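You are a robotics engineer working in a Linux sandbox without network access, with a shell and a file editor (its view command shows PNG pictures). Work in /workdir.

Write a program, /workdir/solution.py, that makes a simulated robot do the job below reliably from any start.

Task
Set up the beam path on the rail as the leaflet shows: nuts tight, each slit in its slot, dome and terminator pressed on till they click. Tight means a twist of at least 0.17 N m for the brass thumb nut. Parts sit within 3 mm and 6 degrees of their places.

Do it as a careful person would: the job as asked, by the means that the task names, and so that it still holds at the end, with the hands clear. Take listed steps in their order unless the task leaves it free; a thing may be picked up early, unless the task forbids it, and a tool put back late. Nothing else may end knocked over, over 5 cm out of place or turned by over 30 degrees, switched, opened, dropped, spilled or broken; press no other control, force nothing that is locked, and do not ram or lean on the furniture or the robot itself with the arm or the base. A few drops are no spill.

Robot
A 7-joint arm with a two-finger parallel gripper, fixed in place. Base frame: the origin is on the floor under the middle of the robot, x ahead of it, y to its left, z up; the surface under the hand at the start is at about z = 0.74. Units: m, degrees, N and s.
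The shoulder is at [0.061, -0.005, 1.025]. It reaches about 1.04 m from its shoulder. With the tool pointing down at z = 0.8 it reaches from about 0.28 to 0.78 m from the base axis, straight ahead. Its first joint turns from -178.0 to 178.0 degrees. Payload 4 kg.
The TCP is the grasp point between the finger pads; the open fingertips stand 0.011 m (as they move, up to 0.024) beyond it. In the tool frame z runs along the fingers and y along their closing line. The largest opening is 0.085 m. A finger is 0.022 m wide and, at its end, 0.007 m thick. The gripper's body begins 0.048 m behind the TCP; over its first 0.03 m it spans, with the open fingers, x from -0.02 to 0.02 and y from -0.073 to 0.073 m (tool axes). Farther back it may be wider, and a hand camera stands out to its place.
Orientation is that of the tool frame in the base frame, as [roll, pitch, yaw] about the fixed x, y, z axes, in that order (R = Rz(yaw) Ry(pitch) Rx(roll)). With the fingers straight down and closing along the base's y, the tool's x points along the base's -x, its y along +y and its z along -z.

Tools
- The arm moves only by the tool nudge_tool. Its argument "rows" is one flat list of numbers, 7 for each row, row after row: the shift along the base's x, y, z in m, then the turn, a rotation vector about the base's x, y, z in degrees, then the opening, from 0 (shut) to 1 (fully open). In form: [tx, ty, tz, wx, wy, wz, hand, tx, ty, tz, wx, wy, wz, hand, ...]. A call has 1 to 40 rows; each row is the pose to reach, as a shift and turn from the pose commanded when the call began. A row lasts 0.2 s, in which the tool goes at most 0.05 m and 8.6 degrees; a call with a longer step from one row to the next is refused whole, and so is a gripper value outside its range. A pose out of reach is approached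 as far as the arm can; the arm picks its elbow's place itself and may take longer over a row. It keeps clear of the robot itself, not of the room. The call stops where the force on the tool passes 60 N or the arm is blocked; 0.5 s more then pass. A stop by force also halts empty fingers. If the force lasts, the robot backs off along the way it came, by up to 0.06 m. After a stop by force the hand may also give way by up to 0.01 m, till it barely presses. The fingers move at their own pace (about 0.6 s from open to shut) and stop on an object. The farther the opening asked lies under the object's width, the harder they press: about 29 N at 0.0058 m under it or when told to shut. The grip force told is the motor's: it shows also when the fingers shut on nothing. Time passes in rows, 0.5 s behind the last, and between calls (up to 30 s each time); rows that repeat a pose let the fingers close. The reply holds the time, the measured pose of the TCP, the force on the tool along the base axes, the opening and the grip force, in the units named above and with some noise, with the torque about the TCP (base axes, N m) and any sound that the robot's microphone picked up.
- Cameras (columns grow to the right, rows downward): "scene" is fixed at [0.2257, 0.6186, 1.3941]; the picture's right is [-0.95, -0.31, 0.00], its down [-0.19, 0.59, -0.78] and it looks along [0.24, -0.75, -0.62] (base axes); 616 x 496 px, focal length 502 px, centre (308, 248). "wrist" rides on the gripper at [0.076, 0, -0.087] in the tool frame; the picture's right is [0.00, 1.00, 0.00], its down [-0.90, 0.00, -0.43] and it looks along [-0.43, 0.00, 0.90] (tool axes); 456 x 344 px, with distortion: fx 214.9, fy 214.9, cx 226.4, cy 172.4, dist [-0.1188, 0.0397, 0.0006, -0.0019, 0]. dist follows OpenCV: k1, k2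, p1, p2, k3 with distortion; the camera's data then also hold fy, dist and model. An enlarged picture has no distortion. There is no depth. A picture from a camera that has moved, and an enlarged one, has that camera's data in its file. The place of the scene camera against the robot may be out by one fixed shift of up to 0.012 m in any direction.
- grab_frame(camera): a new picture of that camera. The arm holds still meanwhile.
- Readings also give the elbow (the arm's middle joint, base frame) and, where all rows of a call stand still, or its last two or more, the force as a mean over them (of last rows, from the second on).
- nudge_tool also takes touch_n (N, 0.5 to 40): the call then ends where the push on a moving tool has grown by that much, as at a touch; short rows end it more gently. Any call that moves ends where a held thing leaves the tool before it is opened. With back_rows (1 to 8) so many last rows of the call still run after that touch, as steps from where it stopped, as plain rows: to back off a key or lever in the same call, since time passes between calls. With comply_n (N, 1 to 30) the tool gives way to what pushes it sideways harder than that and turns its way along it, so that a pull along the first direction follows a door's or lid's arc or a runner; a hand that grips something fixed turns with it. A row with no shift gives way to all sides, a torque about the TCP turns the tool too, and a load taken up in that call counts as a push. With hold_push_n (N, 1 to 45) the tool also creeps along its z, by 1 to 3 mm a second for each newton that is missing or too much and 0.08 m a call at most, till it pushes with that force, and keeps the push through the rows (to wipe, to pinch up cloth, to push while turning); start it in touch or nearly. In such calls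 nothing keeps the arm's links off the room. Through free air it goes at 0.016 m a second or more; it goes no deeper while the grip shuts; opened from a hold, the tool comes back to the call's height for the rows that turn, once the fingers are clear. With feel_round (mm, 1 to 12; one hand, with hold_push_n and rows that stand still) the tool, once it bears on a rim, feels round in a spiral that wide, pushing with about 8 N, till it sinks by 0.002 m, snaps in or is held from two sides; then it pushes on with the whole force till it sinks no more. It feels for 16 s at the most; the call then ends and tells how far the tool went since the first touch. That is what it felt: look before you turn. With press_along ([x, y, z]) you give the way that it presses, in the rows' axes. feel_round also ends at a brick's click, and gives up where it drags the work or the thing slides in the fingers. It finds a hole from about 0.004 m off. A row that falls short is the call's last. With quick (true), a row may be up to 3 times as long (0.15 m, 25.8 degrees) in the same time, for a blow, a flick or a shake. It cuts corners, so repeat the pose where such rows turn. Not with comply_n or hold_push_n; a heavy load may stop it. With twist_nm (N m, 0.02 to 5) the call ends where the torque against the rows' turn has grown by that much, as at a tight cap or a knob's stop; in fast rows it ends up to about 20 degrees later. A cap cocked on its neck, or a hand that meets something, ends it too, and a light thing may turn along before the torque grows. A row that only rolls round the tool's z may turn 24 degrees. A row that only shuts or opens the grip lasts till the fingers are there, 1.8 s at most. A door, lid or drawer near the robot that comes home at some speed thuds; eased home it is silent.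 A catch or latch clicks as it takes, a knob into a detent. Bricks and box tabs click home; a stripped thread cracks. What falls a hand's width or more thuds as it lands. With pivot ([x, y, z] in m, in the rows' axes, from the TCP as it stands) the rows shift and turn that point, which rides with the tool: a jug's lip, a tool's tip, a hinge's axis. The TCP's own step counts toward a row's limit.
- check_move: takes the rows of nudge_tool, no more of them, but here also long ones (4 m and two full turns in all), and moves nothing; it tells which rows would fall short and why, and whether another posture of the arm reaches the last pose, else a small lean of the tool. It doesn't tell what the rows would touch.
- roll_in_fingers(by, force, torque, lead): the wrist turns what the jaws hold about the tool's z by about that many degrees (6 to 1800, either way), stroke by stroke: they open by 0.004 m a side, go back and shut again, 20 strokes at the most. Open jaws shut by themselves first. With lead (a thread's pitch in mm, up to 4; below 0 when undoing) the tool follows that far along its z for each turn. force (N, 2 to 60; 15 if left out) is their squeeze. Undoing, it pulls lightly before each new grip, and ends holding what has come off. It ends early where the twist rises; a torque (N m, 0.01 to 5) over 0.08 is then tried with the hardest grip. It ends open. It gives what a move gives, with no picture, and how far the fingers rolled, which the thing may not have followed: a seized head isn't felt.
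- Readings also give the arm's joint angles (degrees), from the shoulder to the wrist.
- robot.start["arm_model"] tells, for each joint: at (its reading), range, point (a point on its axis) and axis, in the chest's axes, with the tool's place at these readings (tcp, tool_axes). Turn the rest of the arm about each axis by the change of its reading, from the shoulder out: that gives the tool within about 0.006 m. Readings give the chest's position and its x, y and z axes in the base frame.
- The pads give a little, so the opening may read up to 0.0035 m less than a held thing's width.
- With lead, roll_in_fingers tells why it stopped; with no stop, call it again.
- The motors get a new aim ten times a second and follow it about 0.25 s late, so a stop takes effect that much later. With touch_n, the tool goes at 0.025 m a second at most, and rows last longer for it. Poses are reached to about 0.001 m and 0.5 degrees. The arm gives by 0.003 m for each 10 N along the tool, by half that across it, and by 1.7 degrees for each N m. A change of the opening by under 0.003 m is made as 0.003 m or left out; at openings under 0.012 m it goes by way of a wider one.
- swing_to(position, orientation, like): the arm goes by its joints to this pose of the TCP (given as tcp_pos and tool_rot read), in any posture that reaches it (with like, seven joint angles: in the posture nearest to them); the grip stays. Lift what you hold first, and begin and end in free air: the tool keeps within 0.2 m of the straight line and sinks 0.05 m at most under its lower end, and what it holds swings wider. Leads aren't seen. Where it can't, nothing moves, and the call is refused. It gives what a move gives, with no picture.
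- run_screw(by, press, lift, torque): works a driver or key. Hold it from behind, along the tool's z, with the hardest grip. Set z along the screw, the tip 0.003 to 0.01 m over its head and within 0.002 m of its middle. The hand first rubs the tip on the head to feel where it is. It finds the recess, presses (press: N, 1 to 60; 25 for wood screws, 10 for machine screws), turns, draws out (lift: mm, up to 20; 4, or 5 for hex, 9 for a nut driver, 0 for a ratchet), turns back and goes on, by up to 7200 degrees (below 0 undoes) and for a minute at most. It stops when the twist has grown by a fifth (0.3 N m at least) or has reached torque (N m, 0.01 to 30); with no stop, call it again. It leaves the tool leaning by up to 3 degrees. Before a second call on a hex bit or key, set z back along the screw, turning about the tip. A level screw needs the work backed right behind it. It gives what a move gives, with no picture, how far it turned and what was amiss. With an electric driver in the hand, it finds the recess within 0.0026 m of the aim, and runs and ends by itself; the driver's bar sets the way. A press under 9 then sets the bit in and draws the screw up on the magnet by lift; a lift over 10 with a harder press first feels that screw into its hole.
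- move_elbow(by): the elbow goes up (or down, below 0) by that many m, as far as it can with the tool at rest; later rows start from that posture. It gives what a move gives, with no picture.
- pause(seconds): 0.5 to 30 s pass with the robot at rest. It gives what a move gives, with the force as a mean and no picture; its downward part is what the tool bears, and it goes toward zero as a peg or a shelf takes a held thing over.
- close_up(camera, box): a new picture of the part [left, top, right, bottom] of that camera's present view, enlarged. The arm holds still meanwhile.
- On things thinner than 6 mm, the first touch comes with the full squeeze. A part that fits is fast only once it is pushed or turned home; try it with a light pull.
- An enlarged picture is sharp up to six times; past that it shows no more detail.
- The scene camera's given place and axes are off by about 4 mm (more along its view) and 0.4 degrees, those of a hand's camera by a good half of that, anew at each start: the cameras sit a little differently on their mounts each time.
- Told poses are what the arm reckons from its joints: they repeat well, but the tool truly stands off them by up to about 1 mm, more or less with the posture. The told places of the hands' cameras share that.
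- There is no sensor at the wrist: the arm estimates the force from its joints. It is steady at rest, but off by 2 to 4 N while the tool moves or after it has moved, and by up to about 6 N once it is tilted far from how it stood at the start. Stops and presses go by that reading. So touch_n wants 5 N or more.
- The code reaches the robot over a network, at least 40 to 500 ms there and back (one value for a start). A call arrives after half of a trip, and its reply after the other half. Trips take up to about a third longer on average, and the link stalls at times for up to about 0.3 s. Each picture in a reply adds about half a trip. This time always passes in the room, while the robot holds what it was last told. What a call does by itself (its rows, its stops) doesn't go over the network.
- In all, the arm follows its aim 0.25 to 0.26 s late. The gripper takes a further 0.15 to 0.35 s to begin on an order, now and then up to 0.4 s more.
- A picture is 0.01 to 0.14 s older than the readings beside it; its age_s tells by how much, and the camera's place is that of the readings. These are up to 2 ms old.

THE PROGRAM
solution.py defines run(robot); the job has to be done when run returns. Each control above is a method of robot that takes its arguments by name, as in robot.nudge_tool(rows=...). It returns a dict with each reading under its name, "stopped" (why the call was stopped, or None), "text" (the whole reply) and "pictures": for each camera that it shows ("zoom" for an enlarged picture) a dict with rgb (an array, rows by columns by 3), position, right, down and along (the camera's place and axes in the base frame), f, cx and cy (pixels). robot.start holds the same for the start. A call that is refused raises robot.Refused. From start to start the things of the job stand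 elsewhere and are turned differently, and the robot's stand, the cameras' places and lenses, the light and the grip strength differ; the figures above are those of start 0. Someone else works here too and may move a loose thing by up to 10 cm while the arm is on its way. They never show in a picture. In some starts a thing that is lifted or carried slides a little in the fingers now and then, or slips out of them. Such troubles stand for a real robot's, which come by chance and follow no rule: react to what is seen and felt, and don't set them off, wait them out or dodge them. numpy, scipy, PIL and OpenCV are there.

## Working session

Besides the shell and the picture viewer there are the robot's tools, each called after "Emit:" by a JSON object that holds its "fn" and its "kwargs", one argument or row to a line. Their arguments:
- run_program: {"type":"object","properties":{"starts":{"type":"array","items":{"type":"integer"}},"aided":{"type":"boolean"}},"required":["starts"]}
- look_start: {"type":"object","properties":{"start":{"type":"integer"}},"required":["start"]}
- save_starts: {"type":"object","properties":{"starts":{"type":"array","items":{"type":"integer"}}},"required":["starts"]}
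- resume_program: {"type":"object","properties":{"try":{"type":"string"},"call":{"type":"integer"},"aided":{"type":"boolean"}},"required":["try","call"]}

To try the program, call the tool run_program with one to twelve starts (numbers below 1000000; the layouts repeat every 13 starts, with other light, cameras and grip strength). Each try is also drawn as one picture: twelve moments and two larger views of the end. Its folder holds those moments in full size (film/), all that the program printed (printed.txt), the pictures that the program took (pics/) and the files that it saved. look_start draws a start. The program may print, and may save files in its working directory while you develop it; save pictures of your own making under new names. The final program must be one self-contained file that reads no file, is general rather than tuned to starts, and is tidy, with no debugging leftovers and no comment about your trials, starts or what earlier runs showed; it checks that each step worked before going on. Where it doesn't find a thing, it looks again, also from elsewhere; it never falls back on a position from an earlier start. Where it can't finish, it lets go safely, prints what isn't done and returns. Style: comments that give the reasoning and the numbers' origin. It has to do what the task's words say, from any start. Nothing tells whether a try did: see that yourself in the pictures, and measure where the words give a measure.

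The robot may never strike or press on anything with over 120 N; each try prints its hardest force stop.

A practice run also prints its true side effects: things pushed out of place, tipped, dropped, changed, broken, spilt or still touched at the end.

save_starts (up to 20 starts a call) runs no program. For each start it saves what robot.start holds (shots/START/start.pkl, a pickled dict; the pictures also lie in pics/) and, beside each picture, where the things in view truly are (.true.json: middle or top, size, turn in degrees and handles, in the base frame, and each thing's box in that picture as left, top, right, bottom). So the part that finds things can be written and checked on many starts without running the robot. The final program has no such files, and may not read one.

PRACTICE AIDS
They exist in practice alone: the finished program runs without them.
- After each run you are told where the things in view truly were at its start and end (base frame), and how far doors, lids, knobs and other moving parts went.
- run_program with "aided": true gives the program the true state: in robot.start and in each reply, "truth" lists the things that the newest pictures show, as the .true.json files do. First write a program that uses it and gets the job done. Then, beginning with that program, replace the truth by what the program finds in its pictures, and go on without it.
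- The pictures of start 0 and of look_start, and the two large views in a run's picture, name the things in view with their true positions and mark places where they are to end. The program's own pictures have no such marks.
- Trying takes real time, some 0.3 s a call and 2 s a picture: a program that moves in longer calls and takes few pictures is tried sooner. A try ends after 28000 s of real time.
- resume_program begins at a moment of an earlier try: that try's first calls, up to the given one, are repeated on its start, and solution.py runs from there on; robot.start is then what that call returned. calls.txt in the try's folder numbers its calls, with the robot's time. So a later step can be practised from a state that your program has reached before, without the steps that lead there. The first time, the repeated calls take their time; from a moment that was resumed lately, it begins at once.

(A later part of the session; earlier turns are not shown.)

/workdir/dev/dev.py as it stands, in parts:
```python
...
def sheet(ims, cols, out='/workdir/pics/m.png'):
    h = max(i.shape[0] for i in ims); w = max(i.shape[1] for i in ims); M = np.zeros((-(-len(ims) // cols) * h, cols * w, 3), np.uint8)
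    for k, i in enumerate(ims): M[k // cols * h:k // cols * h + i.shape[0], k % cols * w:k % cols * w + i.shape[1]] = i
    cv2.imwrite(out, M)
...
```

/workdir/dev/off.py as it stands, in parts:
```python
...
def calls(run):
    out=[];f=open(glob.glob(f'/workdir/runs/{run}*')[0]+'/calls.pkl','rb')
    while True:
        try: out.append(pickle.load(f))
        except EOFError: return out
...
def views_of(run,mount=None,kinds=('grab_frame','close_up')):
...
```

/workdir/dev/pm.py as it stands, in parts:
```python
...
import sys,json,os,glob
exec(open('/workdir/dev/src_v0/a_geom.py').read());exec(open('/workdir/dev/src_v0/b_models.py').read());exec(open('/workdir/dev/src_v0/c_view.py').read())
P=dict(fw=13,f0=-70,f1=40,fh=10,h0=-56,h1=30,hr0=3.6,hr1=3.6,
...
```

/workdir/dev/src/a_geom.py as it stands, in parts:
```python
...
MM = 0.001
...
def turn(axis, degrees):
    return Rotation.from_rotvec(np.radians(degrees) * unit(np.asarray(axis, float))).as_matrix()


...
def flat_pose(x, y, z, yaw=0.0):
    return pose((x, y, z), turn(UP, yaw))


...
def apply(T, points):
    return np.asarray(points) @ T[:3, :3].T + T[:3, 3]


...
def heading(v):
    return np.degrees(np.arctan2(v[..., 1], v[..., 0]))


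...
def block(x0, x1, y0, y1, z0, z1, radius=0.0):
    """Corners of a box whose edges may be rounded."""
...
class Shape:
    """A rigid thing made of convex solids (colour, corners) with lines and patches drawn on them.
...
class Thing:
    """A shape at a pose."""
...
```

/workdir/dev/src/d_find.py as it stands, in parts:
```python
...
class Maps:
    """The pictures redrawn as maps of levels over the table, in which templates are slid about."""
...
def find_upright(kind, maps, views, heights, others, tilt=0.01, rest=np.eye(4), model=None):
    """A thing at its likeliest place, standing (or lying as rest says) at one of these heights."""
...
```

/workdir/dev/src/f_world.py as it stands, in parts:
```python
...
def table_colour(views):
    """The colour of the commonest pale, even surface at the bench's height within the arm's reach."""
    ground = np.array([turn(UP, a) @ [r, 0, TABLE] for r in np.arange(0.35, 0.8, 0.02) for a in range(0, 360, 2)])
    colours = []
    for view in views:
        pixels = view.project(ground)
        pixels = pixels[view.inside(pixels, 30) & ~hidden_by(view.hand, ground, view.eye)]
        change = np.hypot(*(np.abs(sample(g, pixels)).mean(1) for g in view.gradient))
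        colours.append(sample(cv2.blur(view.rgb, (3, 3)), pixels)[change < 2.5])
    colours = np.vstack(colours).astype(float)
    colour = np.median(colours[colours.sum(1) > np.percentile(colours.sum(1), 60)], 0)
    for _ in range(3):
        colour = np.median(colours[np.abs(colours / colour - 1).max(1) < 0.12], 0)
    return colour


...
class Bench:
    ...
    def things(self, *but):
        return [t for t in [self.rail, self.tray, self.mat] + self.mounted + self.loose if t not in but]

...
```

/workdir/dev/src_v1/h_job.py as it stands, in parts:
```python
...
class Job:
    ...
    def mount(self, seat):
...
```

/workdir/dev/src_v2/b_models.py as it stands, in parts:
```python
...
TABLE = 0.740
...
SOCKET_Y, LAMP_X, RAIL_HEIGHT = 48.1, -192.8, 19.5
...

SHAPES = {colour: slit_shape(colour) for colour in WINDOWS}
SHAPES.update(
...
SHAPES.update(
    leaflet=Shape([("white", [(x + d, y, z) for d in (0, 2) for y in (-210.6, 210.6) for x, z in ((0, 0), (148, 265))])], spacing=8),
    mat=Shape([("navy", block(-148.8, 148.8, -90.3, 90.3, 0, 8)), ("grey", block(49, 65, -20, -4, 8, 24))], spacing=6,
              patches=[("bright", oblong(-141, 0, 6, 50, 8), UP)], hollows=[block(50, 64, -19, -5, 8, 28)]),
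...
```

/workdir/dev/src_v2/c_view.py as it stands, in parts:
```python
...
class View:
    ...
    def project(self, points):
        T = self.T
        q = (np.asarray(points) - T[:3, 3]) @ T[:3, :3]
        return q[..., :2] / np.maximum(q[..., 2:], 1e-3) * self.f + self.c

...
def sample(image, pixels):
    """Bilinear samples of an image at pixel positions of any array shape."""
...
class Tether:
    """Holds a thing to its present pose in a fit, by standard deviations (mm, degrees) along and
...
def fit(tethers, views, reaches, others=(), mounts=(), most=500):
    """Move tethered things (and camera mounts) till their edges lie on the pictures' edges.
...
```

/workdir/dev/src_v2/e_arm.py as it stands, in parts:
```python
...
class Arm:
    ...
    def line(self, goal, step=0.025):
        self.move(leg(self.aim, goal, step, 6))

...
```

Emit:
{"fn": "run_program", "kwargs": {
  "starts": [39,40,41,42,43,44,45]
}}

```text
start 39: the program ran to its end; ended at 83 s after 57 calls; force stops 0; side effects: none; picture: runs/017_start39/film.png
truly, at the start (base frame, m): alignment rail middle [0.577, -0.126, 0.788], turned -94.0 degrees; silver slit holder middle [0.43, 0.26, 0.772], turned -90.0 degrees; sample stage middle [0.439, 0.157, 0.762], turned -90.0 degrees; teal slit holder middle [0.58, 0.26, 0.772], turned -90.0 degrees; strip detector middle [0.58, 0.156, 0.783], turned -90.0 degrees; brass scatter screen middle [0.523, 0.208, 0.774], turned -90.0 degrees; orange foil cassette middle [0.573, -0.379, 0.763], turned 19.0 degrees; red divergence slit middle [0.59, -0.487, 0.755], turned -125.0 degrees; yellow beam mask middle [0.502, -0.559, 0.771], turned -111.0 degrees; blue guard slit middle [0.651, -0.422, 0.763], turned -134.0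 degrees; green receiving slit middle [0.549, -0.564, 0.771], turned -172.0 degrees; white beta filter middle [0.609, -0.435, 0.763], turned 134.0 degrees; purple attenuator middle [0.477, -0.49, 0.774], turned -90.0 degrees; orange foil cassette middle [0.477, -0.45, 0.774], turned -90.0 degrees; pink powder mount middle [0.441, -0.355, 0.751], turned -71.0 degrees; brass thumb nut middle [0.331, -0.424, 0.749], turned -72.0 degrees
truly, at the end (base frame, m): alignment rail middle [0.577, -0.126, 0.788], turned -94.0 degrees; silver slit holder middle [0.43, 0.26, 0.772], turned -90.0 degrees; sample stage middle [0.439, 0.157, 0.762], turned -90.0 degrees; teal slit holder middle [0.58, 0.26, 0.772], turned -90.0 degrees; strip detector middle [0.58, 0.156, 0.783], turned -90.0 degrees; brass scatter screen middle [0.523, 0.208, 0.774], turned -90.0 degrees; orange foil cassette middle [0.573, -0.379, 0.763], turned 19.0 degrees; red divergence slit middle [0.59, -0.487, 0.755], turned -125.0 degrees; yellow beam mask middle [0.502, -0.559, 0.771], turned -111.0 degrees; blue guard slit middle [0.651, -0.422, 0.763], turned -134.0 degrees; green receiving slit middle [0.549, -0.564, 0.771], turned -172.0 degrees; white beta filter middle [0.609, -0.435, 0.763], turned 134.0 degrees; purple attenuator middle [0.477, -0.49, 0.774], turned -90.0 degrees; orange foil cassette middle [0.477, -0.45, 0.774], turned -90.0 degrees; pink powder mount middle [0.441, -0.355, 0.751], turned -71.0 degrees; brass thumb nut middle [0.331, -0.424, 0.749], turned -72.0 degrees

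start 40: the program crashed; ended at 36 s after 16 calls; force stops 0; side effects: none; picture: runs/017_start40/film.png
truly, at the start (base frame, m): alignment rail middle [0.457, 0.513, 0.788], turned -41.0 degrees; silver slit holder middle [0.085, 0.665, 0.772], turned -45.0 degrees; sample stage middle [0.164, 0.598, 0.762], turned -45.0 degrees; teal slit holder middle [0.187, 0.811, 0.772], turned -143.0 degrees; strip detector middle [0.264, 0.697, 0.783], turned -45.0 degrees; brass scatter screen middle [0.187, 0.694, 0.774], turned -45.0 degrees; orange foil cassette middle [0.675, 0.306, 0.748], turned 107.0 degrees; red divergence slit middle [0.743, 0.264, 0.763], turned -10.0 degrees; yellow beam mask middle [0.655, 0.117, 0.771], turned -157.0 degrees; blue guard slit middle [0.564, 0.245, 0.771], turned -154.0 degrees; green receiving slit middle [0.748, 0.113, 0.744], turned 70.0 degrees; white beta filter middle [0.702, 0.231, 0.76], turned 45.0 degrees; purple attenuator middle [0.648, 0.168, 0.774], turned -45.0 degrees; orange foil cassette middle [0.707, 0.299, 0.763], turned -42.0 degrees; pink powder mount middle [0.486, 0.253, 0.747], turned -72.0 degrees; brass thumb nut middle [0.481, 0.182, 0.749], turned 78.0 degrees
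truly, at the end (base frame, m): alignment rail middle [0.457, 0.513, 0.788], turned -41.0 degrees; silver slit holder middle [0.085, 0.665, 0.772], turned -45.0 degrees; sample stage middle [0.164, 0.598, 0.762], turned -45.0 degrees; teal slit holder middle [0.187, 0.811, 0.772], turned -143.0 degrees; strip detector middle [0.264, 0.697, 0.783], turned -45.0 degrees; brass scatter screen middle [0.187, 0.694, 0.774], turned -45.0 degrees; orange foil cassette middle [0.675, 0.306, 0.748], turned 107.0 degrees; red divergence slit middle [0.743, 0.264, 0.763], turned -10.0 degrees; yellow beam mask middle [0.655, 0.117, 0.771], turned -157.0 degrees; blue guard slit middle [0.564, 0.245, 0.771], turned -154.0 degrees; green receiving slit middle [0.748, 0.113, 0.744], turned 70.0 degrees; white beta filter middle [0.702, 0.231, 0.76], turned 45.0 degrees; purple attenuator middle [0.648, 0.168, 0.774], turned -45.0 degrees; orange foil cassette middle [0.707, 0.299, 0.763], turned -42.0 degrees; pink powder mount middle [0.486, 0.253, 0.747], turned -72.0 degrees; brass thumb nut middle [0.481, 0.182, 0.749], turned 78.0 degrees
Traceback (most recent call last):
  File "solution.py", line 2247, in run
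    job.bench.survey(); save_state(job, 'survey')
    ~~~~~~~~~~~~~~~~^^
  File "solution.py", line 1392, in survey
    views = self.overview()
  File "solution.py", line 1374, in overview
    arm.swing(flat_pose(*SHOULDER[:2], 0, azimuth) @ pose((0.44, 0, 1.22), leaning((0, -np.radians(36), 0), 180)))
    ~~~~~~~~~^^^^^^^^^^^^^^^^^^^^^^^^^^^^^^^^^^^^^^^^^^^^^^^^^^^^^^^^^^^^^^^^^^^^^^^^^^^^^^^^^^^^^^^^^^^^^^^^^^^^^
  File "solution.py", line 1177, in swing
    self.call("swing_to", position=goal[:3, 3].tolist(), like=posture(goal)[0].tolist(),
    ~~~~~~~~~^^^^^^^^^^^^^^^^^^^^^^^^^^^^^^^^^^^^^^^^^^^^^^^^^^^^^^^^^^^^^^^^^^^^^^^^^^^
  File "solution.py", line 1110, in call
    raise Trouble(f"{name} was refused: {refusal}") from None
<run_path>.Trouble: swing_to was refused: it found no way there; nothing moved

start 41: the program ran to its end; ended at 77 s after 57 calls; force stops 0; side effects: none; picture: runs/017_start41/film.png
truly, at the start (base frame, m): alignment rail middle [0.504, -0.11, 0.788], turned -92.0 degrees; silver slit holder middle [0.382, 0.267, 0.772], turned -86.0 degrees; sample stage middle [0.399, 0.165, 0.762], turned -86.0 degrees; teal slit holder middle [0.532, 0.279, 0.772], turned -86.0 degrees; strip detector middle [0.539, 0.175, 0.783], turned -86.0 degrees; brass scatter screen middle [0.479, 0.222, 0.774], turned -86.0 degrees; orange foil cassette middle [0.603, -0.416, 0.763], turned -80.0 degrees; red divergence slit middle [0.562, -0.469, 0.763], turned 86.0 degrees; yellow beam mask middle [0.283, -0.357, 0.763], turned 117.0 degrees; blue guard slit middle [0.504, -0.374, 0.771], turned 35.0 degrees; green receiving slit middle [0.383, -0.565, 0.771], turned -66.0 degrees; white beta filter middle [0.549, -0.496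, 0.763], turned 78.0 degrees; purple attenuator middle [0.538, -0.432, 0.763], turned 161.0 degrees; orange foil cassette middle [0.427, -0.45, 0.774], turned -90.0 degrees; pink powder mount middle [0.376, -0.387, 0.755], turned 165.0 degrees; brass thumb nut middle [0.293, -0.394, 0.755], turned -85.0 degrees
truly, at the end (base frame, m): alignment rail middle [0.504, -0.11, 0.788], turned -92.0 degrees; silver slit holder middle [0.382, 0.267, 0.772], turned -86.0 degrees; sample stage middle [0.399, 0.165, 0.762], turned -86.0 degrees; teal slit holder middle [0.532, 0.279, 0.772], turned -86.0 degrees; strip detector middle [0.539, 0.175, 0.783], turned -86.0 degrees; brass scatter screen middle [0.479, 0.222, 0.774], turned -86.0 degrees; orange foil cassette middle [0.603, -0.416, 0.763], turned -80.0 degrees; red divergence slit middle [0.562, -0.469, 0.763], turned 86.0 degrees; yellow beam mask middle [0.283, -0.357, 0.763], turned 117.0 degrees; blue guard slit middle [0.504, -0.374, 0.771], turned 35.0 degrees; green receiving slit middle [0.383, -0.565, 0.771], turned -66.0 degrees; white beta filter middle [0.549, -0.496, 0.763], turned 78.0 degrees; purple attenuator middle [0.538, -0.432, 0.763], turned 161.0 degrees; orange foil cassette middle [0.427, -0.45, 0.774], turned -90.0 degrees; pink powder mount middle [0.376, -0.387, 0.755], turned 165.0 degrees; brass thumb nut middle [0.293, -0.394, 0.755], turned -85.0 degrees

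start 42: the program ran to its end; ended at 79 s after 55 calls; force stops 0; side effects: none; picture: runs/017_start42/film.png
truly, at the start (base frame, m): alignment rail middle [0.56, -0.165, 0.788], turned -88.0 degrees; silver slit holder middle [0.445, 0.219, 0.772], turned -93.0 degrees; sample stage middle [0.448, 0.116, 0.762], turned -93.0 degrees; teal slit holder middle [0.595, 0.21, 0.772], turned -93.0 degrees; strip detector middle [0.588, 0.106, 0.783], turned -93.0 degrees; brass scatter screen middle [0.535, 0.161, 0.774], turned -93.0 degrees; orange foil cassette middle [0.533, -0.5, 0.774], turned -90.0 degrees; red divergence slit middle [0.641, -0.467, 0.763], turned -22.0 degrees; yellow beam mask middle [0.326, -0.503, 0.763], turned -170.0 degrees; blue guard slit middle [0.625, -0.519, 0.763], turned -164.0 degrees; green receiving slit middle [0.37, -0.407, 0.763], turned -71.0 degrees; white beta filter middle [0.526, -0.401, 0.758], turned 92.0 degrees; purple attenuator middle [0.477, -0.54, 0.774], turned -90.0 degrees; orange foil cassette middle [0.588, -0.507, 0.763], turned -102.0 degrees; pink powder mount middle [0.45, -0.363, 0.747], turned -122.0 degrees; brass thumb nut middle [0.371, -0.445, 0.755], turned 90.0 degrees
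truly, at the end (base frame, m): alignment rail middle [0.56, -0.165, 0.788], turned -88.0 degrees; silver slit holder middle [0.445, 0.219, 0.772], turned -93.0 degrees; sample stage middle [0.448, 0.116, 0.762], turned -93.0 degrees; teal slit holder middle [0.595, 0.21, 0.772], turned -93.0 degrees; strip detector middle [0.588, 0.106, 0.783], turned -93.0 degrees; brass scatter screen middle [0.535, 0.161, 0.774], turned -93.0 degrees; orange foil cassette middle [0.533, -0.5, 0.774], turned -90.0 degrees; red divergence slit middle [0.641, -0.467, 0.763], turned -22.0 degrees; yellow beam mask middle [0.326, -0.503, 0.763], turned -170.0 degrees; blue guard slit middle [0.625, -0.519, 0.763], turned -164.0 degrees; green receiving slit middle [0.37, -0.407, 0.763], turned -71.0 degrees; white beta filter middle [0.526, -0.401, 0.758], turned 92.0 degrees; purple attenuator middle [0.477, -0.54, 0.774], turned -90.0 degrees; orange foil cassette middle [0.588, -0.507, 0.763], turned -102.0 degrees; pink powder mount middle [0.45, -0.363, 0.747], turned -122.0 degrees; brass thumb nut middle [0.371, -0.445, 0.755], turned 90.0 degrees

start 43: the program ran to its end; ended at 78 s after 56 calls; force stops 0; side effects: none; picture: runs/017_start43/film.png
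truly, at the start (base frame, m): alignment rail middle [0.598, -0.056, 0.788], turned -91.0 degrees; silver slit holder middle [0.497, 0.316, 0.772], turned -91.0 degrees; sample stage middle [0.505, 0.213, 0.762], turned -91.0 degrees; teal slit holder middle [0.647, 0.314, 0.772], turned -91.0 degrees; strip detector middle [0.646, 0.21, 0.783], turned -91.0 degrees; brass scatter screen middle [0.589, 0.263, 0.774], turned -91.0 degrees; orange foil cassette middle [0.583, -0.4, 0.774], turned -90.0 degrees; red divergence slit middle [0.628, -0.364, 0.763], turned -124.0 degrees; yellow beam mask middle [0.516, -0.514, 0.771], turned -149.0 degrees; blue guard slit middle [0.684, -0.37, 0.763], turned -53.0 degrees; green receiving slit middle [0.487, -0.558, 0.755], turned 34.0 degrees; white beta filter middle [0.658, -0.443, 0.763], turned 164.0 degrees; purple attenuator middle [0.527, -0.44, 0.774], turned -90.0 degrees; orange foil cassette middle [0.602, -0.298, 0.755], turned -91.0 degrees; pink powder mount middle [0.49, -0.189, 0.747], turned 69.0 degrees; brass thumb nut middle [0.385, -0.322, 0.751], turned -168.0 degrees
truly, at the end (base frame, m): alignment rail middle [0.598, -0.056, 0.788], turned -91.0 degrees; silver slit holder middle [0.497, 0.316, 0.772], turned -91.0 degrees; sample stage middle [0.505, 0.213, 0.762], turned -91.0 degrees; teal slit holder middle [0.647, 0.314, 0.772], turned -91.0 degrees; strip detector middle [0.646, 0.21, 0.783], turned -91.0 degrees; brass scatter screen middle [0.589, 0.263, 0.774], turned -91.0 degrees; orange foil cassette middle [0.583, -0.4, 0.774], turned -90.0 degrees; red divergence slit middle [0.628, -0.364, 0.763], turned -124.0 degrees; yellow beam mask middle [0.516, -0.514, 0.771],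 turned -149.0 degrees; blue guard slit middle [0.684, -0.37, 0.763], turned -53.0 degrees; green receiving slit middle [0.487, -0.558, 0.755], turned 34.0 degrees; white beta filter middle [0.658, -0.443, 0.763], turned 164.0 degrees; purple attenuator middle [0.527, -0.44, 0.774], turned -90.0 degrees; orange foil cassette middle [0.602, -0.298, 0.755], turned -91.0 degrees; pink powder mount middle [0.49, -0.189, 0.747], turned 69.0 degrees; brass thumb nut middle [0.385, -0.322, 0.751], turned -168.0 degrees

start 44: the program crashed; ended at 28 s after 14 calls; force stops 0; side effects: none; picture: runs/017_start44/film.png
truly, at the start (base frame, m): alignment rail middle [0.533, -0.197, 0.788], turned 146.0 degrees; silver slit holder middle [0.431, 0.207, 0.772], turned -88.0 degrees; sample stage middle [0.475, 0.063, 0.761], turned 168.0 degrees; teal slit holder middle [0.581, 0.213, 0.772], turned -88.0 degrees; strip detector middle [0.585, 0.109, 0.783], turned -88.0 degrees; brass scatter screen middle [0.526, 0.159, 0.774], turned -88.0 degrees; orange foil cassette middle [0.527, -0.425, 0.771], turned 72.0 degrees; red divergence slit middle [0.586, -0.463, 0.763], turned -18.0 degrees; yellow beam mask middle [0.487, -0.632, 0.763], turned -67.0 degrees; blue guard slit middle [0.483, -0.423, 0.771], turned 117.0 degrees; green receiving slit middle [0.477, -0.58, 0.774], turned -90.0 degrees; white beta filter middle [0.622, -0.528, 0.763], turned -106.0 degrees; purple attenuator middle [0.477, -0.54, 0.774], turned -90.0 degrees; orange foil cassette middle [0.477, -0.5, 0.774], turned -90.0 degrees; pink powder mount middle [0.42, -0.465, 0.755], turned -90.0 degrees; brass thumb nut middle [0.424, -0.629, 0.749], turned -141.0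 degrees
truly, at the end (base frame, m): alignment rail middle [0.533, -0.197, 0.788], turned 146.0 degrees; silver slit holder middle [0.431, 0.207, 0.772], turned -88.0 degrees; sample stage middle [0.475, 0.063, 0.761], turned 168.0 degrees; teal slit holder middle [0.581, 0.213, 0.772], turned -88.0 degrees; strip detector middle [0.585, 0.109, 0.783], turned -88.0 degrees; brass scatter screen middle [0.526, 0.159, 0.774], turned -88.0 degrees; orange foil cassette middle [0.527, -0.425, 0.771], turned 72.0 degrees; red divergence slit middle [0.586, -0.463, 0.763], turned -18.0 degrees; yellow beam mask middle [0.487, -0.632, 0.763], turned -67.0 degrees; blue guard slit middle [0.483, -0.423, 0.771], turned 117.0 degrees; green receiving slit middle [0.477, -0.58, 0.774], turned -90.0 degrees; white beta filter middle [0.622, -0.528, 0.763], turned -106.0 degrees; purple attenuator middle [0.477, -0.54, 0.774], turned -90.0 degrees; orange foil cassette middle [0.477, -0.5, 0.774], turned -90.0 degrees; pink powder mount middle [0.42, -0.465, 0.755], turned -90.0 degrees; brass thumb nut middle [0.424, -0.629, 0.749], turned -141.0 degrees
Traceback (most recent call last):
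  File "solution.py", line 2247, in run
    job.bench.survey(); save_state(job, 'survey')
    ~~~~~~~~~~~~~~~~^^
  File "solution.py", line 1392, in survey
    views = self.overview()
  File "solution.py", line 1374, in overview
    arm.swing(flat_pose(*SHOULDER[:2], 0, azimuth) @ pose((0.44, 0, 1.22), leaning((0, -np.radians(36), 0), 180)))
    ~~~~~~~~~^^^^^^^^^^^^^^^^^^^^^^^^^^^^^^^^^^^^^^^^^^^^^^^^^^^^^^^^^^^^^^^^^^^^^^^^^^^^^^^^^^^^^^^^^^^^^^^^^^^^^
  File "solution.py", line 1177, in swing
    self.call("swing_to", position=goal[:3, 3].tolist(), like=posture(goal)[0].tolist(),
    ~~~~~~~~~^^^^^^^^^^^^^^^^^^^^^^^^^^^^^^^^^^^^^^^^^^^^^^^^^^^^^^^^^^^^^^^^^^^^^^^^^^^
  File "solution.py", line 1110, in call
    raise Trouble(f"{name} was refused: {refusal}") from None
<run_path>.Trouble: swing_to was refused: it found no way there; nothing moved

start 45: the program ran to its end; ended at 98 s after 56 calls; force stops 0; side effects: none; picture: runs/017_start45/film.png
truly, at the start (base frame, m): alignment rail middle [0.554, -0.159, 0.788], turned -88.0 degrees; silver slit holder middle [0.43, 0.21, 0.772], turned -90.0 degrees; sample stage middle [0.439, -0.03, 0.754], turned -3.0 degrees; teal slit holder middle [0.58, 0.21, 0.772], turned -90.0 degrees; strip detector middle [0.58, 0.106, 0.783], turned -90.0 degrees; brass scatter screen middle [0.523, 0.158, 0.774], turned -90.0 degrees; orange foil cassette middle [0.61, -0.475, 0.763], turned -19.0 degrees; red divergence slit middle [0.533, -0.54, 0.774], turned -90.0 degrees; yellow beam mask middle [0.396, -0.555, 0.771], turned 155.0 degrees; blue guard slit middle [0.533, -0.46, 0.774], turned -90.0 degrees; green receiving slit middle [0.543, -0.603, 0.771], turned 89.0 degrees; white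 beta filter middle [0.619, -0.524, 0.763], turned -154.0 degrees; purple attenuator middle [0.479, -0.375, 0.744], turned -79.0 degrees; orange foil cassette middle [0.582, -0.541, 0.763], turned -17.0 degrees; pink powder mount middle [0.42, -0.465, 0.755], turned -90.0 degrees; brass thumb nut middle [0.342, -0.427, 0.755], turned -76.0 degrees
truly, at the end (base frame, m): alignment rail middle [0.554, -0.159, 0.788], turned -88.0 degrees; silver slit holder middle [0.43, 0.21, 0.772], turned -90.0 degrees; sample stage middle [0.439, -0.03, 0.754], turned -3.0 degrees; teal slit holder middle [0.58, 0.21, 0.772], turned -90.0 degrees; strip detector middle [0.58, 0.106, 0.783], turned -90.0 degrees; brass scatter screen middle [0.523, 0.158, 0.774], turned -90.0 degrees; orange foil cassette middle [0.61, -0.475, 0.763], turned -19.0 degrees; red divergence slit middle [0.533, -0.54, 0.774], turned -90.0 degrees; yellow beam mask middle [0.396, -0.555, 0.771], turned 155.0 degrees; blue guard slit middle [0.533, -0.46, 0.774], turned -90.0 degrees; green receiving slit middle [0.543, -0.603, 0.771], turned 89.0 degrees; white beta filter middle [0.619, -0.524, 0.763], turned -154.0 degrees; purple attenuator middle [0.479, -0.375, 0.744], turned -79.0 degrees; orange foil cassette middle [0.582, -0.541, 0.763], turned -17.0 degrees; pink powder mount middle [0.42, -0.465, 0.755], turned -90.0 degrees; brass thumb nut middle [0.342, -0.427, 0.755], turned -76.0 degrees
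```

```bash
cd /workdir; export OMP_NUM_THREADS=1 OPENBLAS_NUM_THREADS=1; grep -h overview runs/017*/log.txt | sed 's/array//g' | cut -c1-190; cat > dev/t22.py <<'E'
exec(open('/workdir/dev/off.py').read())
ims=[]
for run in ['017_start40','017_start44']:
    V,eyes=views_of(run)
    wide=[v for v in V if v.dist is not None][:9]
    tc=table_colour(wide[:5]);print(run,len(wide),tc,tc/tc[1],table_colour(wide))
    ims+=[v.rgb[...,::-1] for v in wide[:6]]
sheet(ims,4)
E
python3 dev/t22.py; tail -4 runs/017_start40/calls.log | cut -c1-300
```

```text
[11 22s] overview [('rail', 0.38, ([ 0.595, -0.128]), -94), ('tray', 0.56, ([ 0.452, -0.471]), 0), ('mat', 0.43, ([0.501, 0.219]), 0), ('leaflet', 0.38, ([ 0.751, -0.213]), -18)]
[11 24s] overview [('rail', 0.27, ([0.471, 0.524]), -41), ('tray', 0.44, ([0.616, 0.163]), 45), ('mat', 0.25, ([0.162, 0.679]), 44), ('leaflet', 0.17, ([0.769, 0.616]), -150)]
[15 38s] overview [('rail', 0.27, ([0.471, 0.524]), -41), ('tray', 0.44, ([0.616, 0.163]), 45), ('mat', 0.25, ([0.162, 0.679]), 44), ('leaflet', 0.17, ([0.769, 0.616]), -150)]
[11 20s] overview [('rail', 0.51, ([ 0.521, -0.112]), -92), ('tray', 0.52, ([ 0.4  , -0.472]), 0), ('mat', 0.48, ([0.456, 0.232]), 4), ('leaflet', 0.43, ([ 0.953, -0.221]), 169)]
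[11 25s] overview [('rail', 0.46, ([ 0.581, -0.164]), -88), ('tray', 0.52, ([ 0.454, -0.523]), 0), ('mat', 0.42, ([0.515, 0.175]), -3), ('leaflet', 0.31, ([ 0.786, -0.226]), 4)]
[11 22s] overview [('rail', 0.36, ([ 0.616, -0.055]), -91), ('tray', 0.51, ([ 0.503, -0.42 ]), 0), ('mat', 0.39, ([0.569, 0.275]), -1), ('leaflet', 0.35, ([ 0.784, -0.144]), 3)]
[11 24s] overview [('rail', 0.47, ([ 0.521, -0.211]), 146), ('tray', 0.43, ([ 0.448, -0.519]), 0), ('mat', 0.37, ([0.501, 0.169]), 2), ('leaflet', 0.21, ([ 0.94 , -0.132]), 170)]
[11 22s] overview [('rail', 0.37, ([ 0.572, -0.158]), -88), ('tray', 0.46, ([ 0.451, -0.521]), 0), ('mat', 0.4, ([0.5  , 0.169]), 0), ('leaflet', 0.37, ([ 0.735, -0.324]), 6)]
017_start40 7 [151. 150. 139.] [1.007 1.    0.927] [84. 78. 71.]
017_start44 6 [152. 144. 132.] [1.056 1.    0.917] [152. 144. 132.]
12 swing_to {'position': [0.06, -0.44, 1.22], 'like': [-90.0, -7.504, -0.0, 92.357, 0.0, 59.147, -0.0], 'orientation': [-180.0, -36.0, -90.0]} | clock: 27.5 ; tcp_pos: [0.0593, -0.44, 1.2194] ; tool_rot: [179.9, -36.1, -90.0] ; force: [-0.9, -0.4, -0.7] ; moment: [-0.07, 0.01, 0.23] ; grip_width: 0.
13 grab_frame {'camera': 'wrist'} | 
14 swing_to {'position': [-0.16, -0.381, 1.22], 'like': [-120.0, -7.504, -0.0, 92.357, -0.0, 59.147, -0.0], 'orientation': [-180.0, -36.0, -120.0]} | clock: 30.0 ; tcp_pos: [-0.1606, -0.3809, 1.2205] ; tool_rot: [-179.8, -36.0, -120.2] ; force: [-0.3, -0.2, 0.5] ; moment: [0.19, -0.15, 0.02] ; grip_
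15 grab_frame {'camera': 'wrist'} | 
```

View /workdir/pics/m.png

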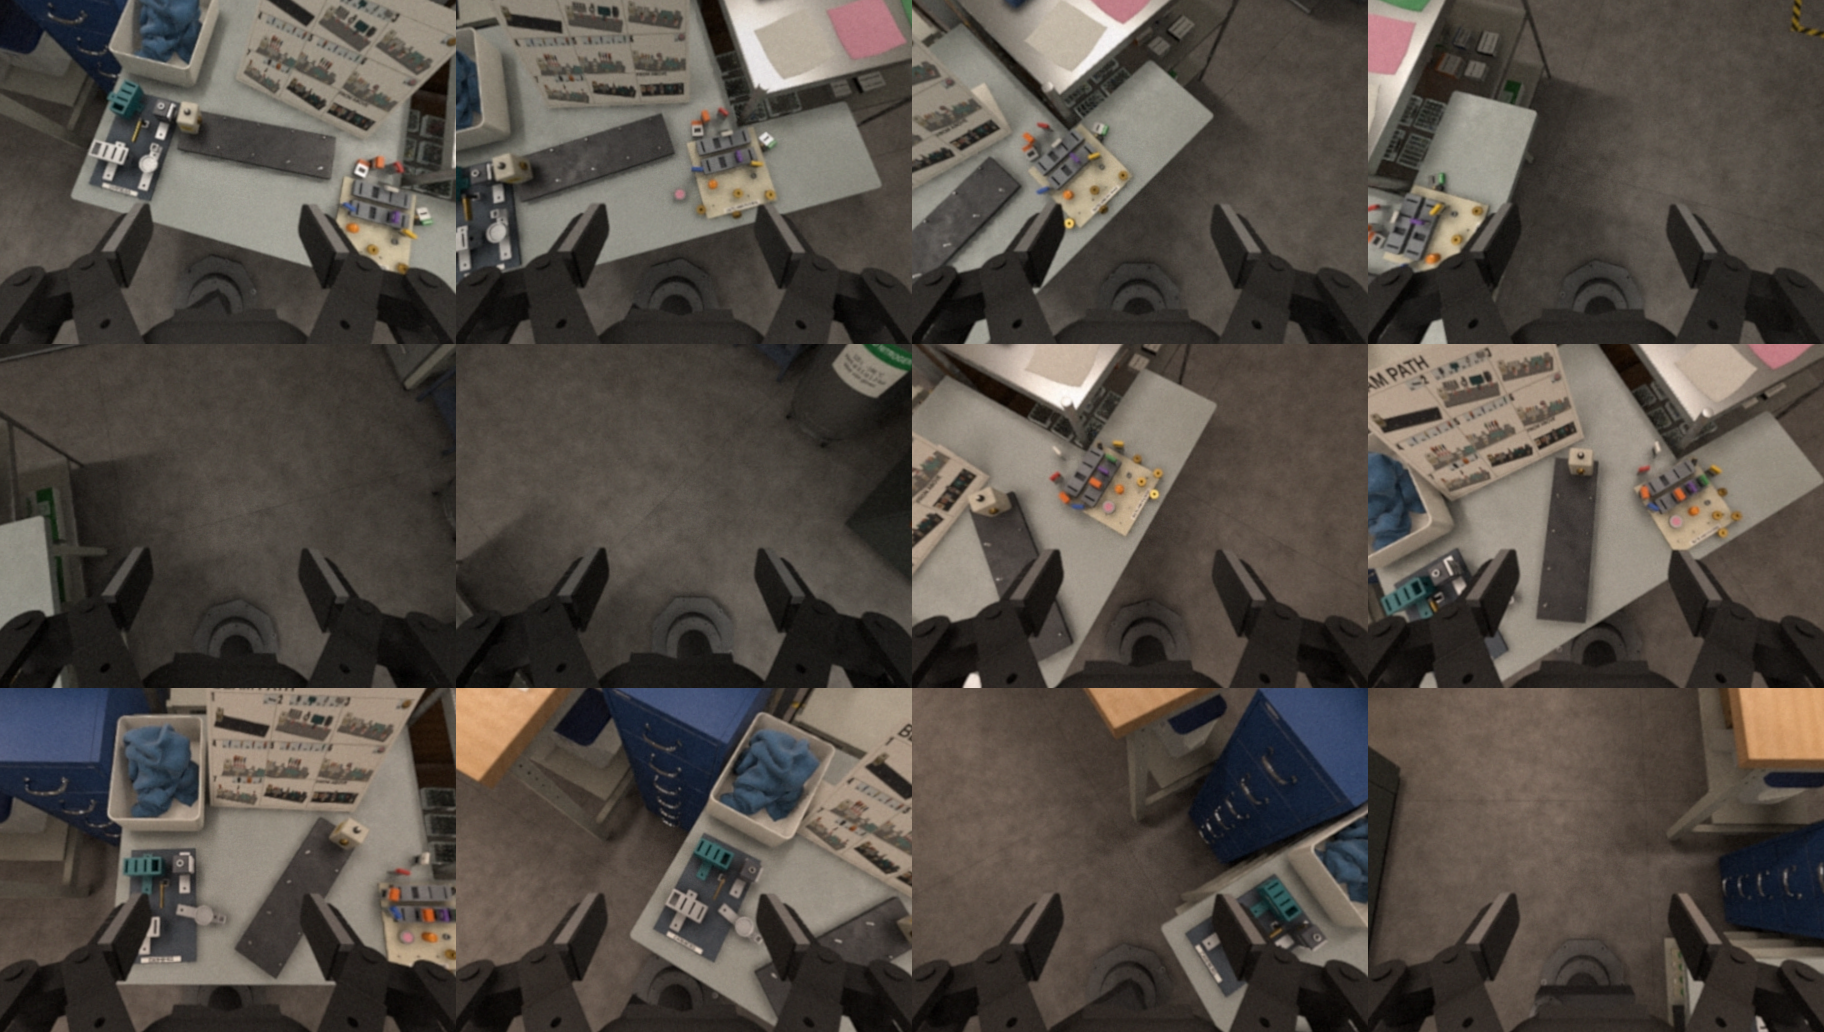

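```bash
cd /workdir; export OMP_NUM_THREADS=1 OPENBLAS_NUM_THREADS=1; cat > dev/t22.py <<'E'
exec(open('/workdir/dev/off.py').read())
ims=[]
for run,T in [('017_start39',flat_pose(.751,-.213,TABLE,-18)),('016_start28',flat_pose(.666,-.141,TABLE,-11))]:
    V,eyes=views_of(run)
    wide=[v for v in V if v.dist is not None][:5];eyes.mount.table_colour=table_colour(wide)
    t=Thing('leaflet',SHAPES['leaflet'],T);fit([Tether(t,(10,10,.01),(.01,.01,3))],wide,(8,5,3,2));print(t.T[:3,3],heading(t.T[:3,0]))
    v=min(wide,key=lambda v:np.linalg.norm(v.project(t.centre)-[228,100]))
    u,s=np.meshgrid(np.arange(-225,225,.5),np.arange(320,-15,-.5))
    P=np.stack([s*148/303.5,-u,s*265/303.5],-1)*MM
    im=sample(v.rgb,v.project(apply(t.T,P)))[...,::-1].copy()
    for k in range(-200,201,50): cv2.putText(im,str(k),((k+225)*2,665),0,.35,(0,0,255));cv2.line(im,((k+225)*2,650),((k+225)*2,660),(0,0,255))
    for k in range(0,301,50): cv2.putText(im,str(k),(0,(320-k)*2),0,.35,(0,0,255));cv2.line(im,(20,(320-k)*2),(30,(320-k)*2),(0,0,255))
    ims.append(im)
sheet(ims,2)
E
python3 dev/t22.py
```

```text
[ 0.752 -0.211  0.74 ] -17.905998419791224
[ 0.665 -0.141  0.74 ] -11.253696484068
```

View /workdir/pics/m.png

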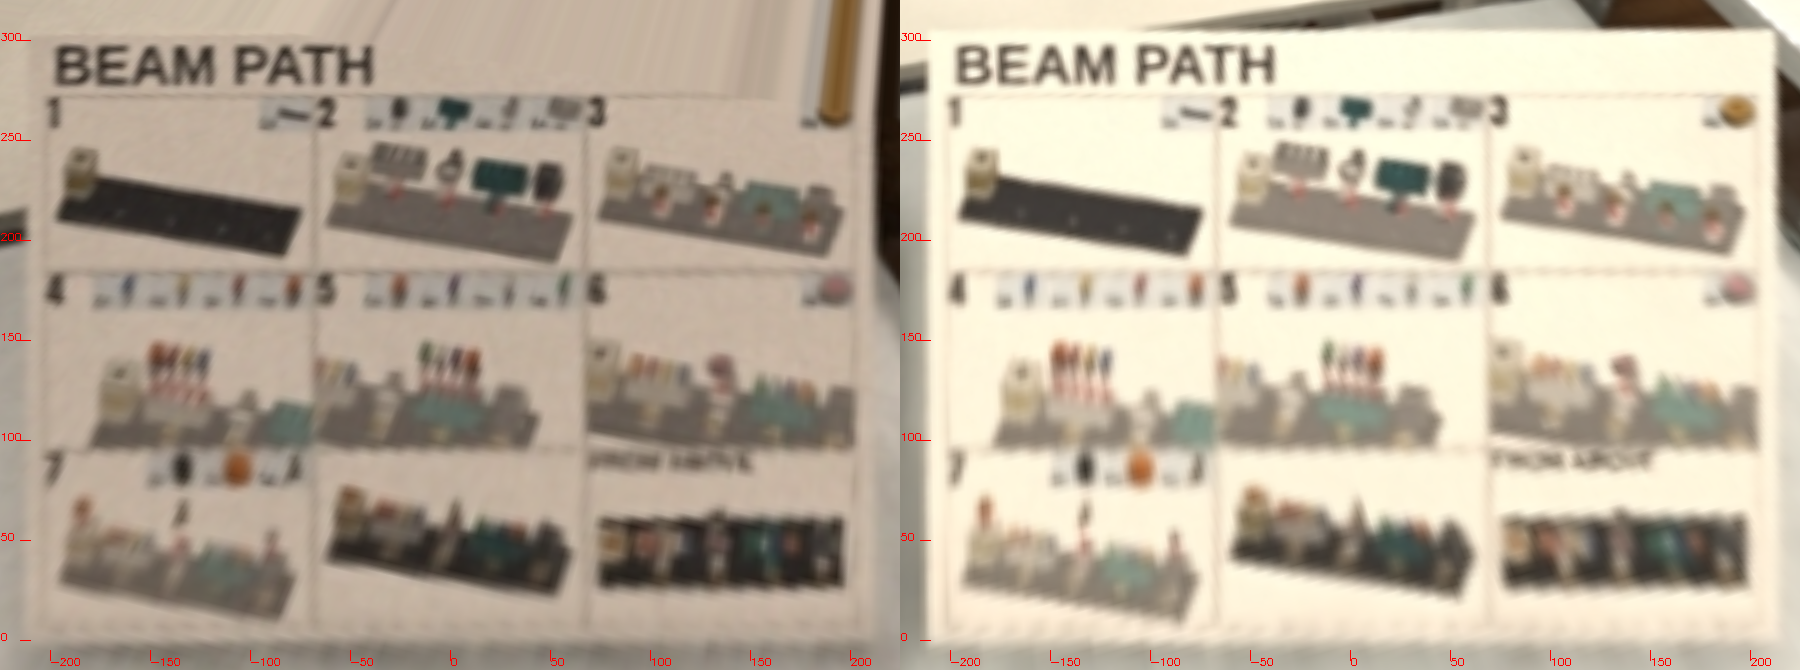

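```bash
cd /workdir; export OMP_NUM_THREADS=1 OPENBLAS_NUM_THREADS=1; cat > dev/ed.py <<'E'
def sub(f,a,b,n=1):
    f='/workdir/dev/src/'+f if '/' not in f else f
    s=open(f).read();assert s.count(a)>=1,(f,a);assert n==0 or s.count(a)==n,(f,a,s.count(a));open(f,'w').write(s.replace(a,b))
def between(f,a,b,new):
    """replace from the start of a up to (not including) b"""
    f='/workdir/dev/src/'+f if '/' not in f else f
    s=open(f).read();i=s.index(a);j=s.index(b,i+1) if b else len(s);open(f,'w').write(s[:i]+new+s[j:])
E
python3 - <<'E'
exec(open('/workdir/dev/ed.py').read())
sub('b_models.py','SHAPES = {colour: slit','''def leaflet_shape():
    """The sheet leans back by 29 degrees. Its drawings of the rail tell it from other pale things."""
    R = turn((0, 1, 0), 29.2)
    drawings = [("dark", [(-74, 26), (-197, 26), (-197, 61), (-74, 61)])]
    for colour, y, z in (("dark", 197, 211), ("grey", 62, 208), ("grey", -74, 211), ("grey", 197, 28), ("dark", 62, 39)):
        drawings.append((colour, [(y, z), (y - 116, z - 19), (y - 124, z + 4), (y - 18, z + 22)]))
    return Shape([("bright", block(0, 2, -210.6, 210.6, 0, 303.5) @ R.T)], spacing=8,
                 patches=[(colour, np.c_[np.zeros(4), corners] @ R.T, -R[:, 0]) for colour, corners in drawings])


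SHAPES = {colour: slit''')
between('b_models.py','    leaflet=Shape(','    mat=Shape','    leaflet=leaflet_shape(),\n')
sub('f_world.py','colours[colours.sum(1) > np.percentile(colours.sum(1), 60)], 0)','colours[colours.sum(1) > 0.72 * np.percentile(colours.sum(1), 95)], 0)     # the floor is about half as bright')
E
cat > dev/t25.py <<'E'
exec(open('/workdir/dev/off.py').read())
for d in sorted(glob.glob('/workdir/runs/0[01][9067]_*')):
    run=d.split('/')[-1]
    if not os.path.exists(d+'/calls.pkl'): continue
    V,eyes=views_of(run)
    wide=[v for v in V if v.dist is not None and v.tool[2,3]>1.2]
    eyes.mount.table_colour=table_colour(wide[:5]);maps=Maps(wide[:5],(-0.6,-1.05),(1.1,1.05),6*MM);found=[]
    for kind in ("rail", "tray", "mat", "leaflet"):
        found.append(find_upright(kind, maps, wide[:5], [TABLE + RAIL_HEIGHT * MM * (kind == "rail")], found))
    print(run,int(run.split('start')[1])%13,eyes.mount.table_colour,table_colour(wide),[round(t.likeness,2) for t in found],found[-1].T[:2,3],round(heading(found[-1].T[:3,0])))
E
python3 dev/t25.py
```

```text
009_start13 0 [163. 159. 141.] [163. 159. 141.] [0.45, 0.57, 0.41, 0.65] [ 0.749 -0.208] -18
009_start14 1 [168. 174. 175.] [168. 174. 175.] [0.39, 0.52, 0.34, 0.71] [0.627 0.545] 32
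009_start15 2 [162.  160.  150.5] [162.  160.  150.5] [0.48, 0.53, 0.47, 0.54] [ 0.664 -0.143] -11
009_start18 5 [172. 180. 181.] [172. 180. 181.] [0.4, 0.48, 0.44, 0.69] [ 0.78  -0.162] -2
010_start0 0 [193. 192. 186.] [193. 192. 186.] [0.41, 0.54, 0.45, 0.68] [ 0.745 -0.209] -18
016_start27 1 [140. 133. 123.] [140. 133. 123.] [0.32, 0.45, 0.28, 0.6] [0.622 0.548] 33
016_start28 2 [219. 215. 199.] [219. 215. 199.] [0.42, 0.49, 0.39, 0.71] [ 0.666 -0.141] -11
016_start29 3 [139. 140. 137.] [139. 140. 137.] [0.46, 0.54, 0.45, 0.64] [ 0.781 -0.227] 4
016_start30 4 [145. 143. 133.] [145. 143. 133.] [0.36, 0.48, 0.32, 0.62] [ 0.784 -0.149] 3
017_start39 0 [180. 173. 161.] [180. 173. 161.] [0.38, 0.56, 0.43, 0.63] [ 0.752 -0.212] -18
017_start40 1 [151. 150. 139.] [151. 150. 139.] [0.27, 0.44, 0.25, 0.51] [0.624 0.546] 32
017_start41 2 [166. 170. 166.] [166. 170. 166.] [0.51, 0.52, 0.48, 0.59] [ 0.663 -0.145] -11
017_start42 3 [161. 154. 147.] [161. 154. 147.] [0.46, 0.52, 0.42, 0.6] [ 0.789 -0.226] 4
017_start43 4 [147. 149. 145.] [147. 149. 145.] [0.39, 0.52, 0.38, 0.66] [ 0.784 -0.144] 3
017_start44 5 [152. 144. 132.] [152. 144. 132.] [0.47, 0.43, 0.37, 0.66] [ 0.776 -0.163] -2
017_start45 6 [198. 192. 185.] [198. 192. 185.] [0.37, 0.46, 0.4, 0.6] [ 0.738 -0.322] 5
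```

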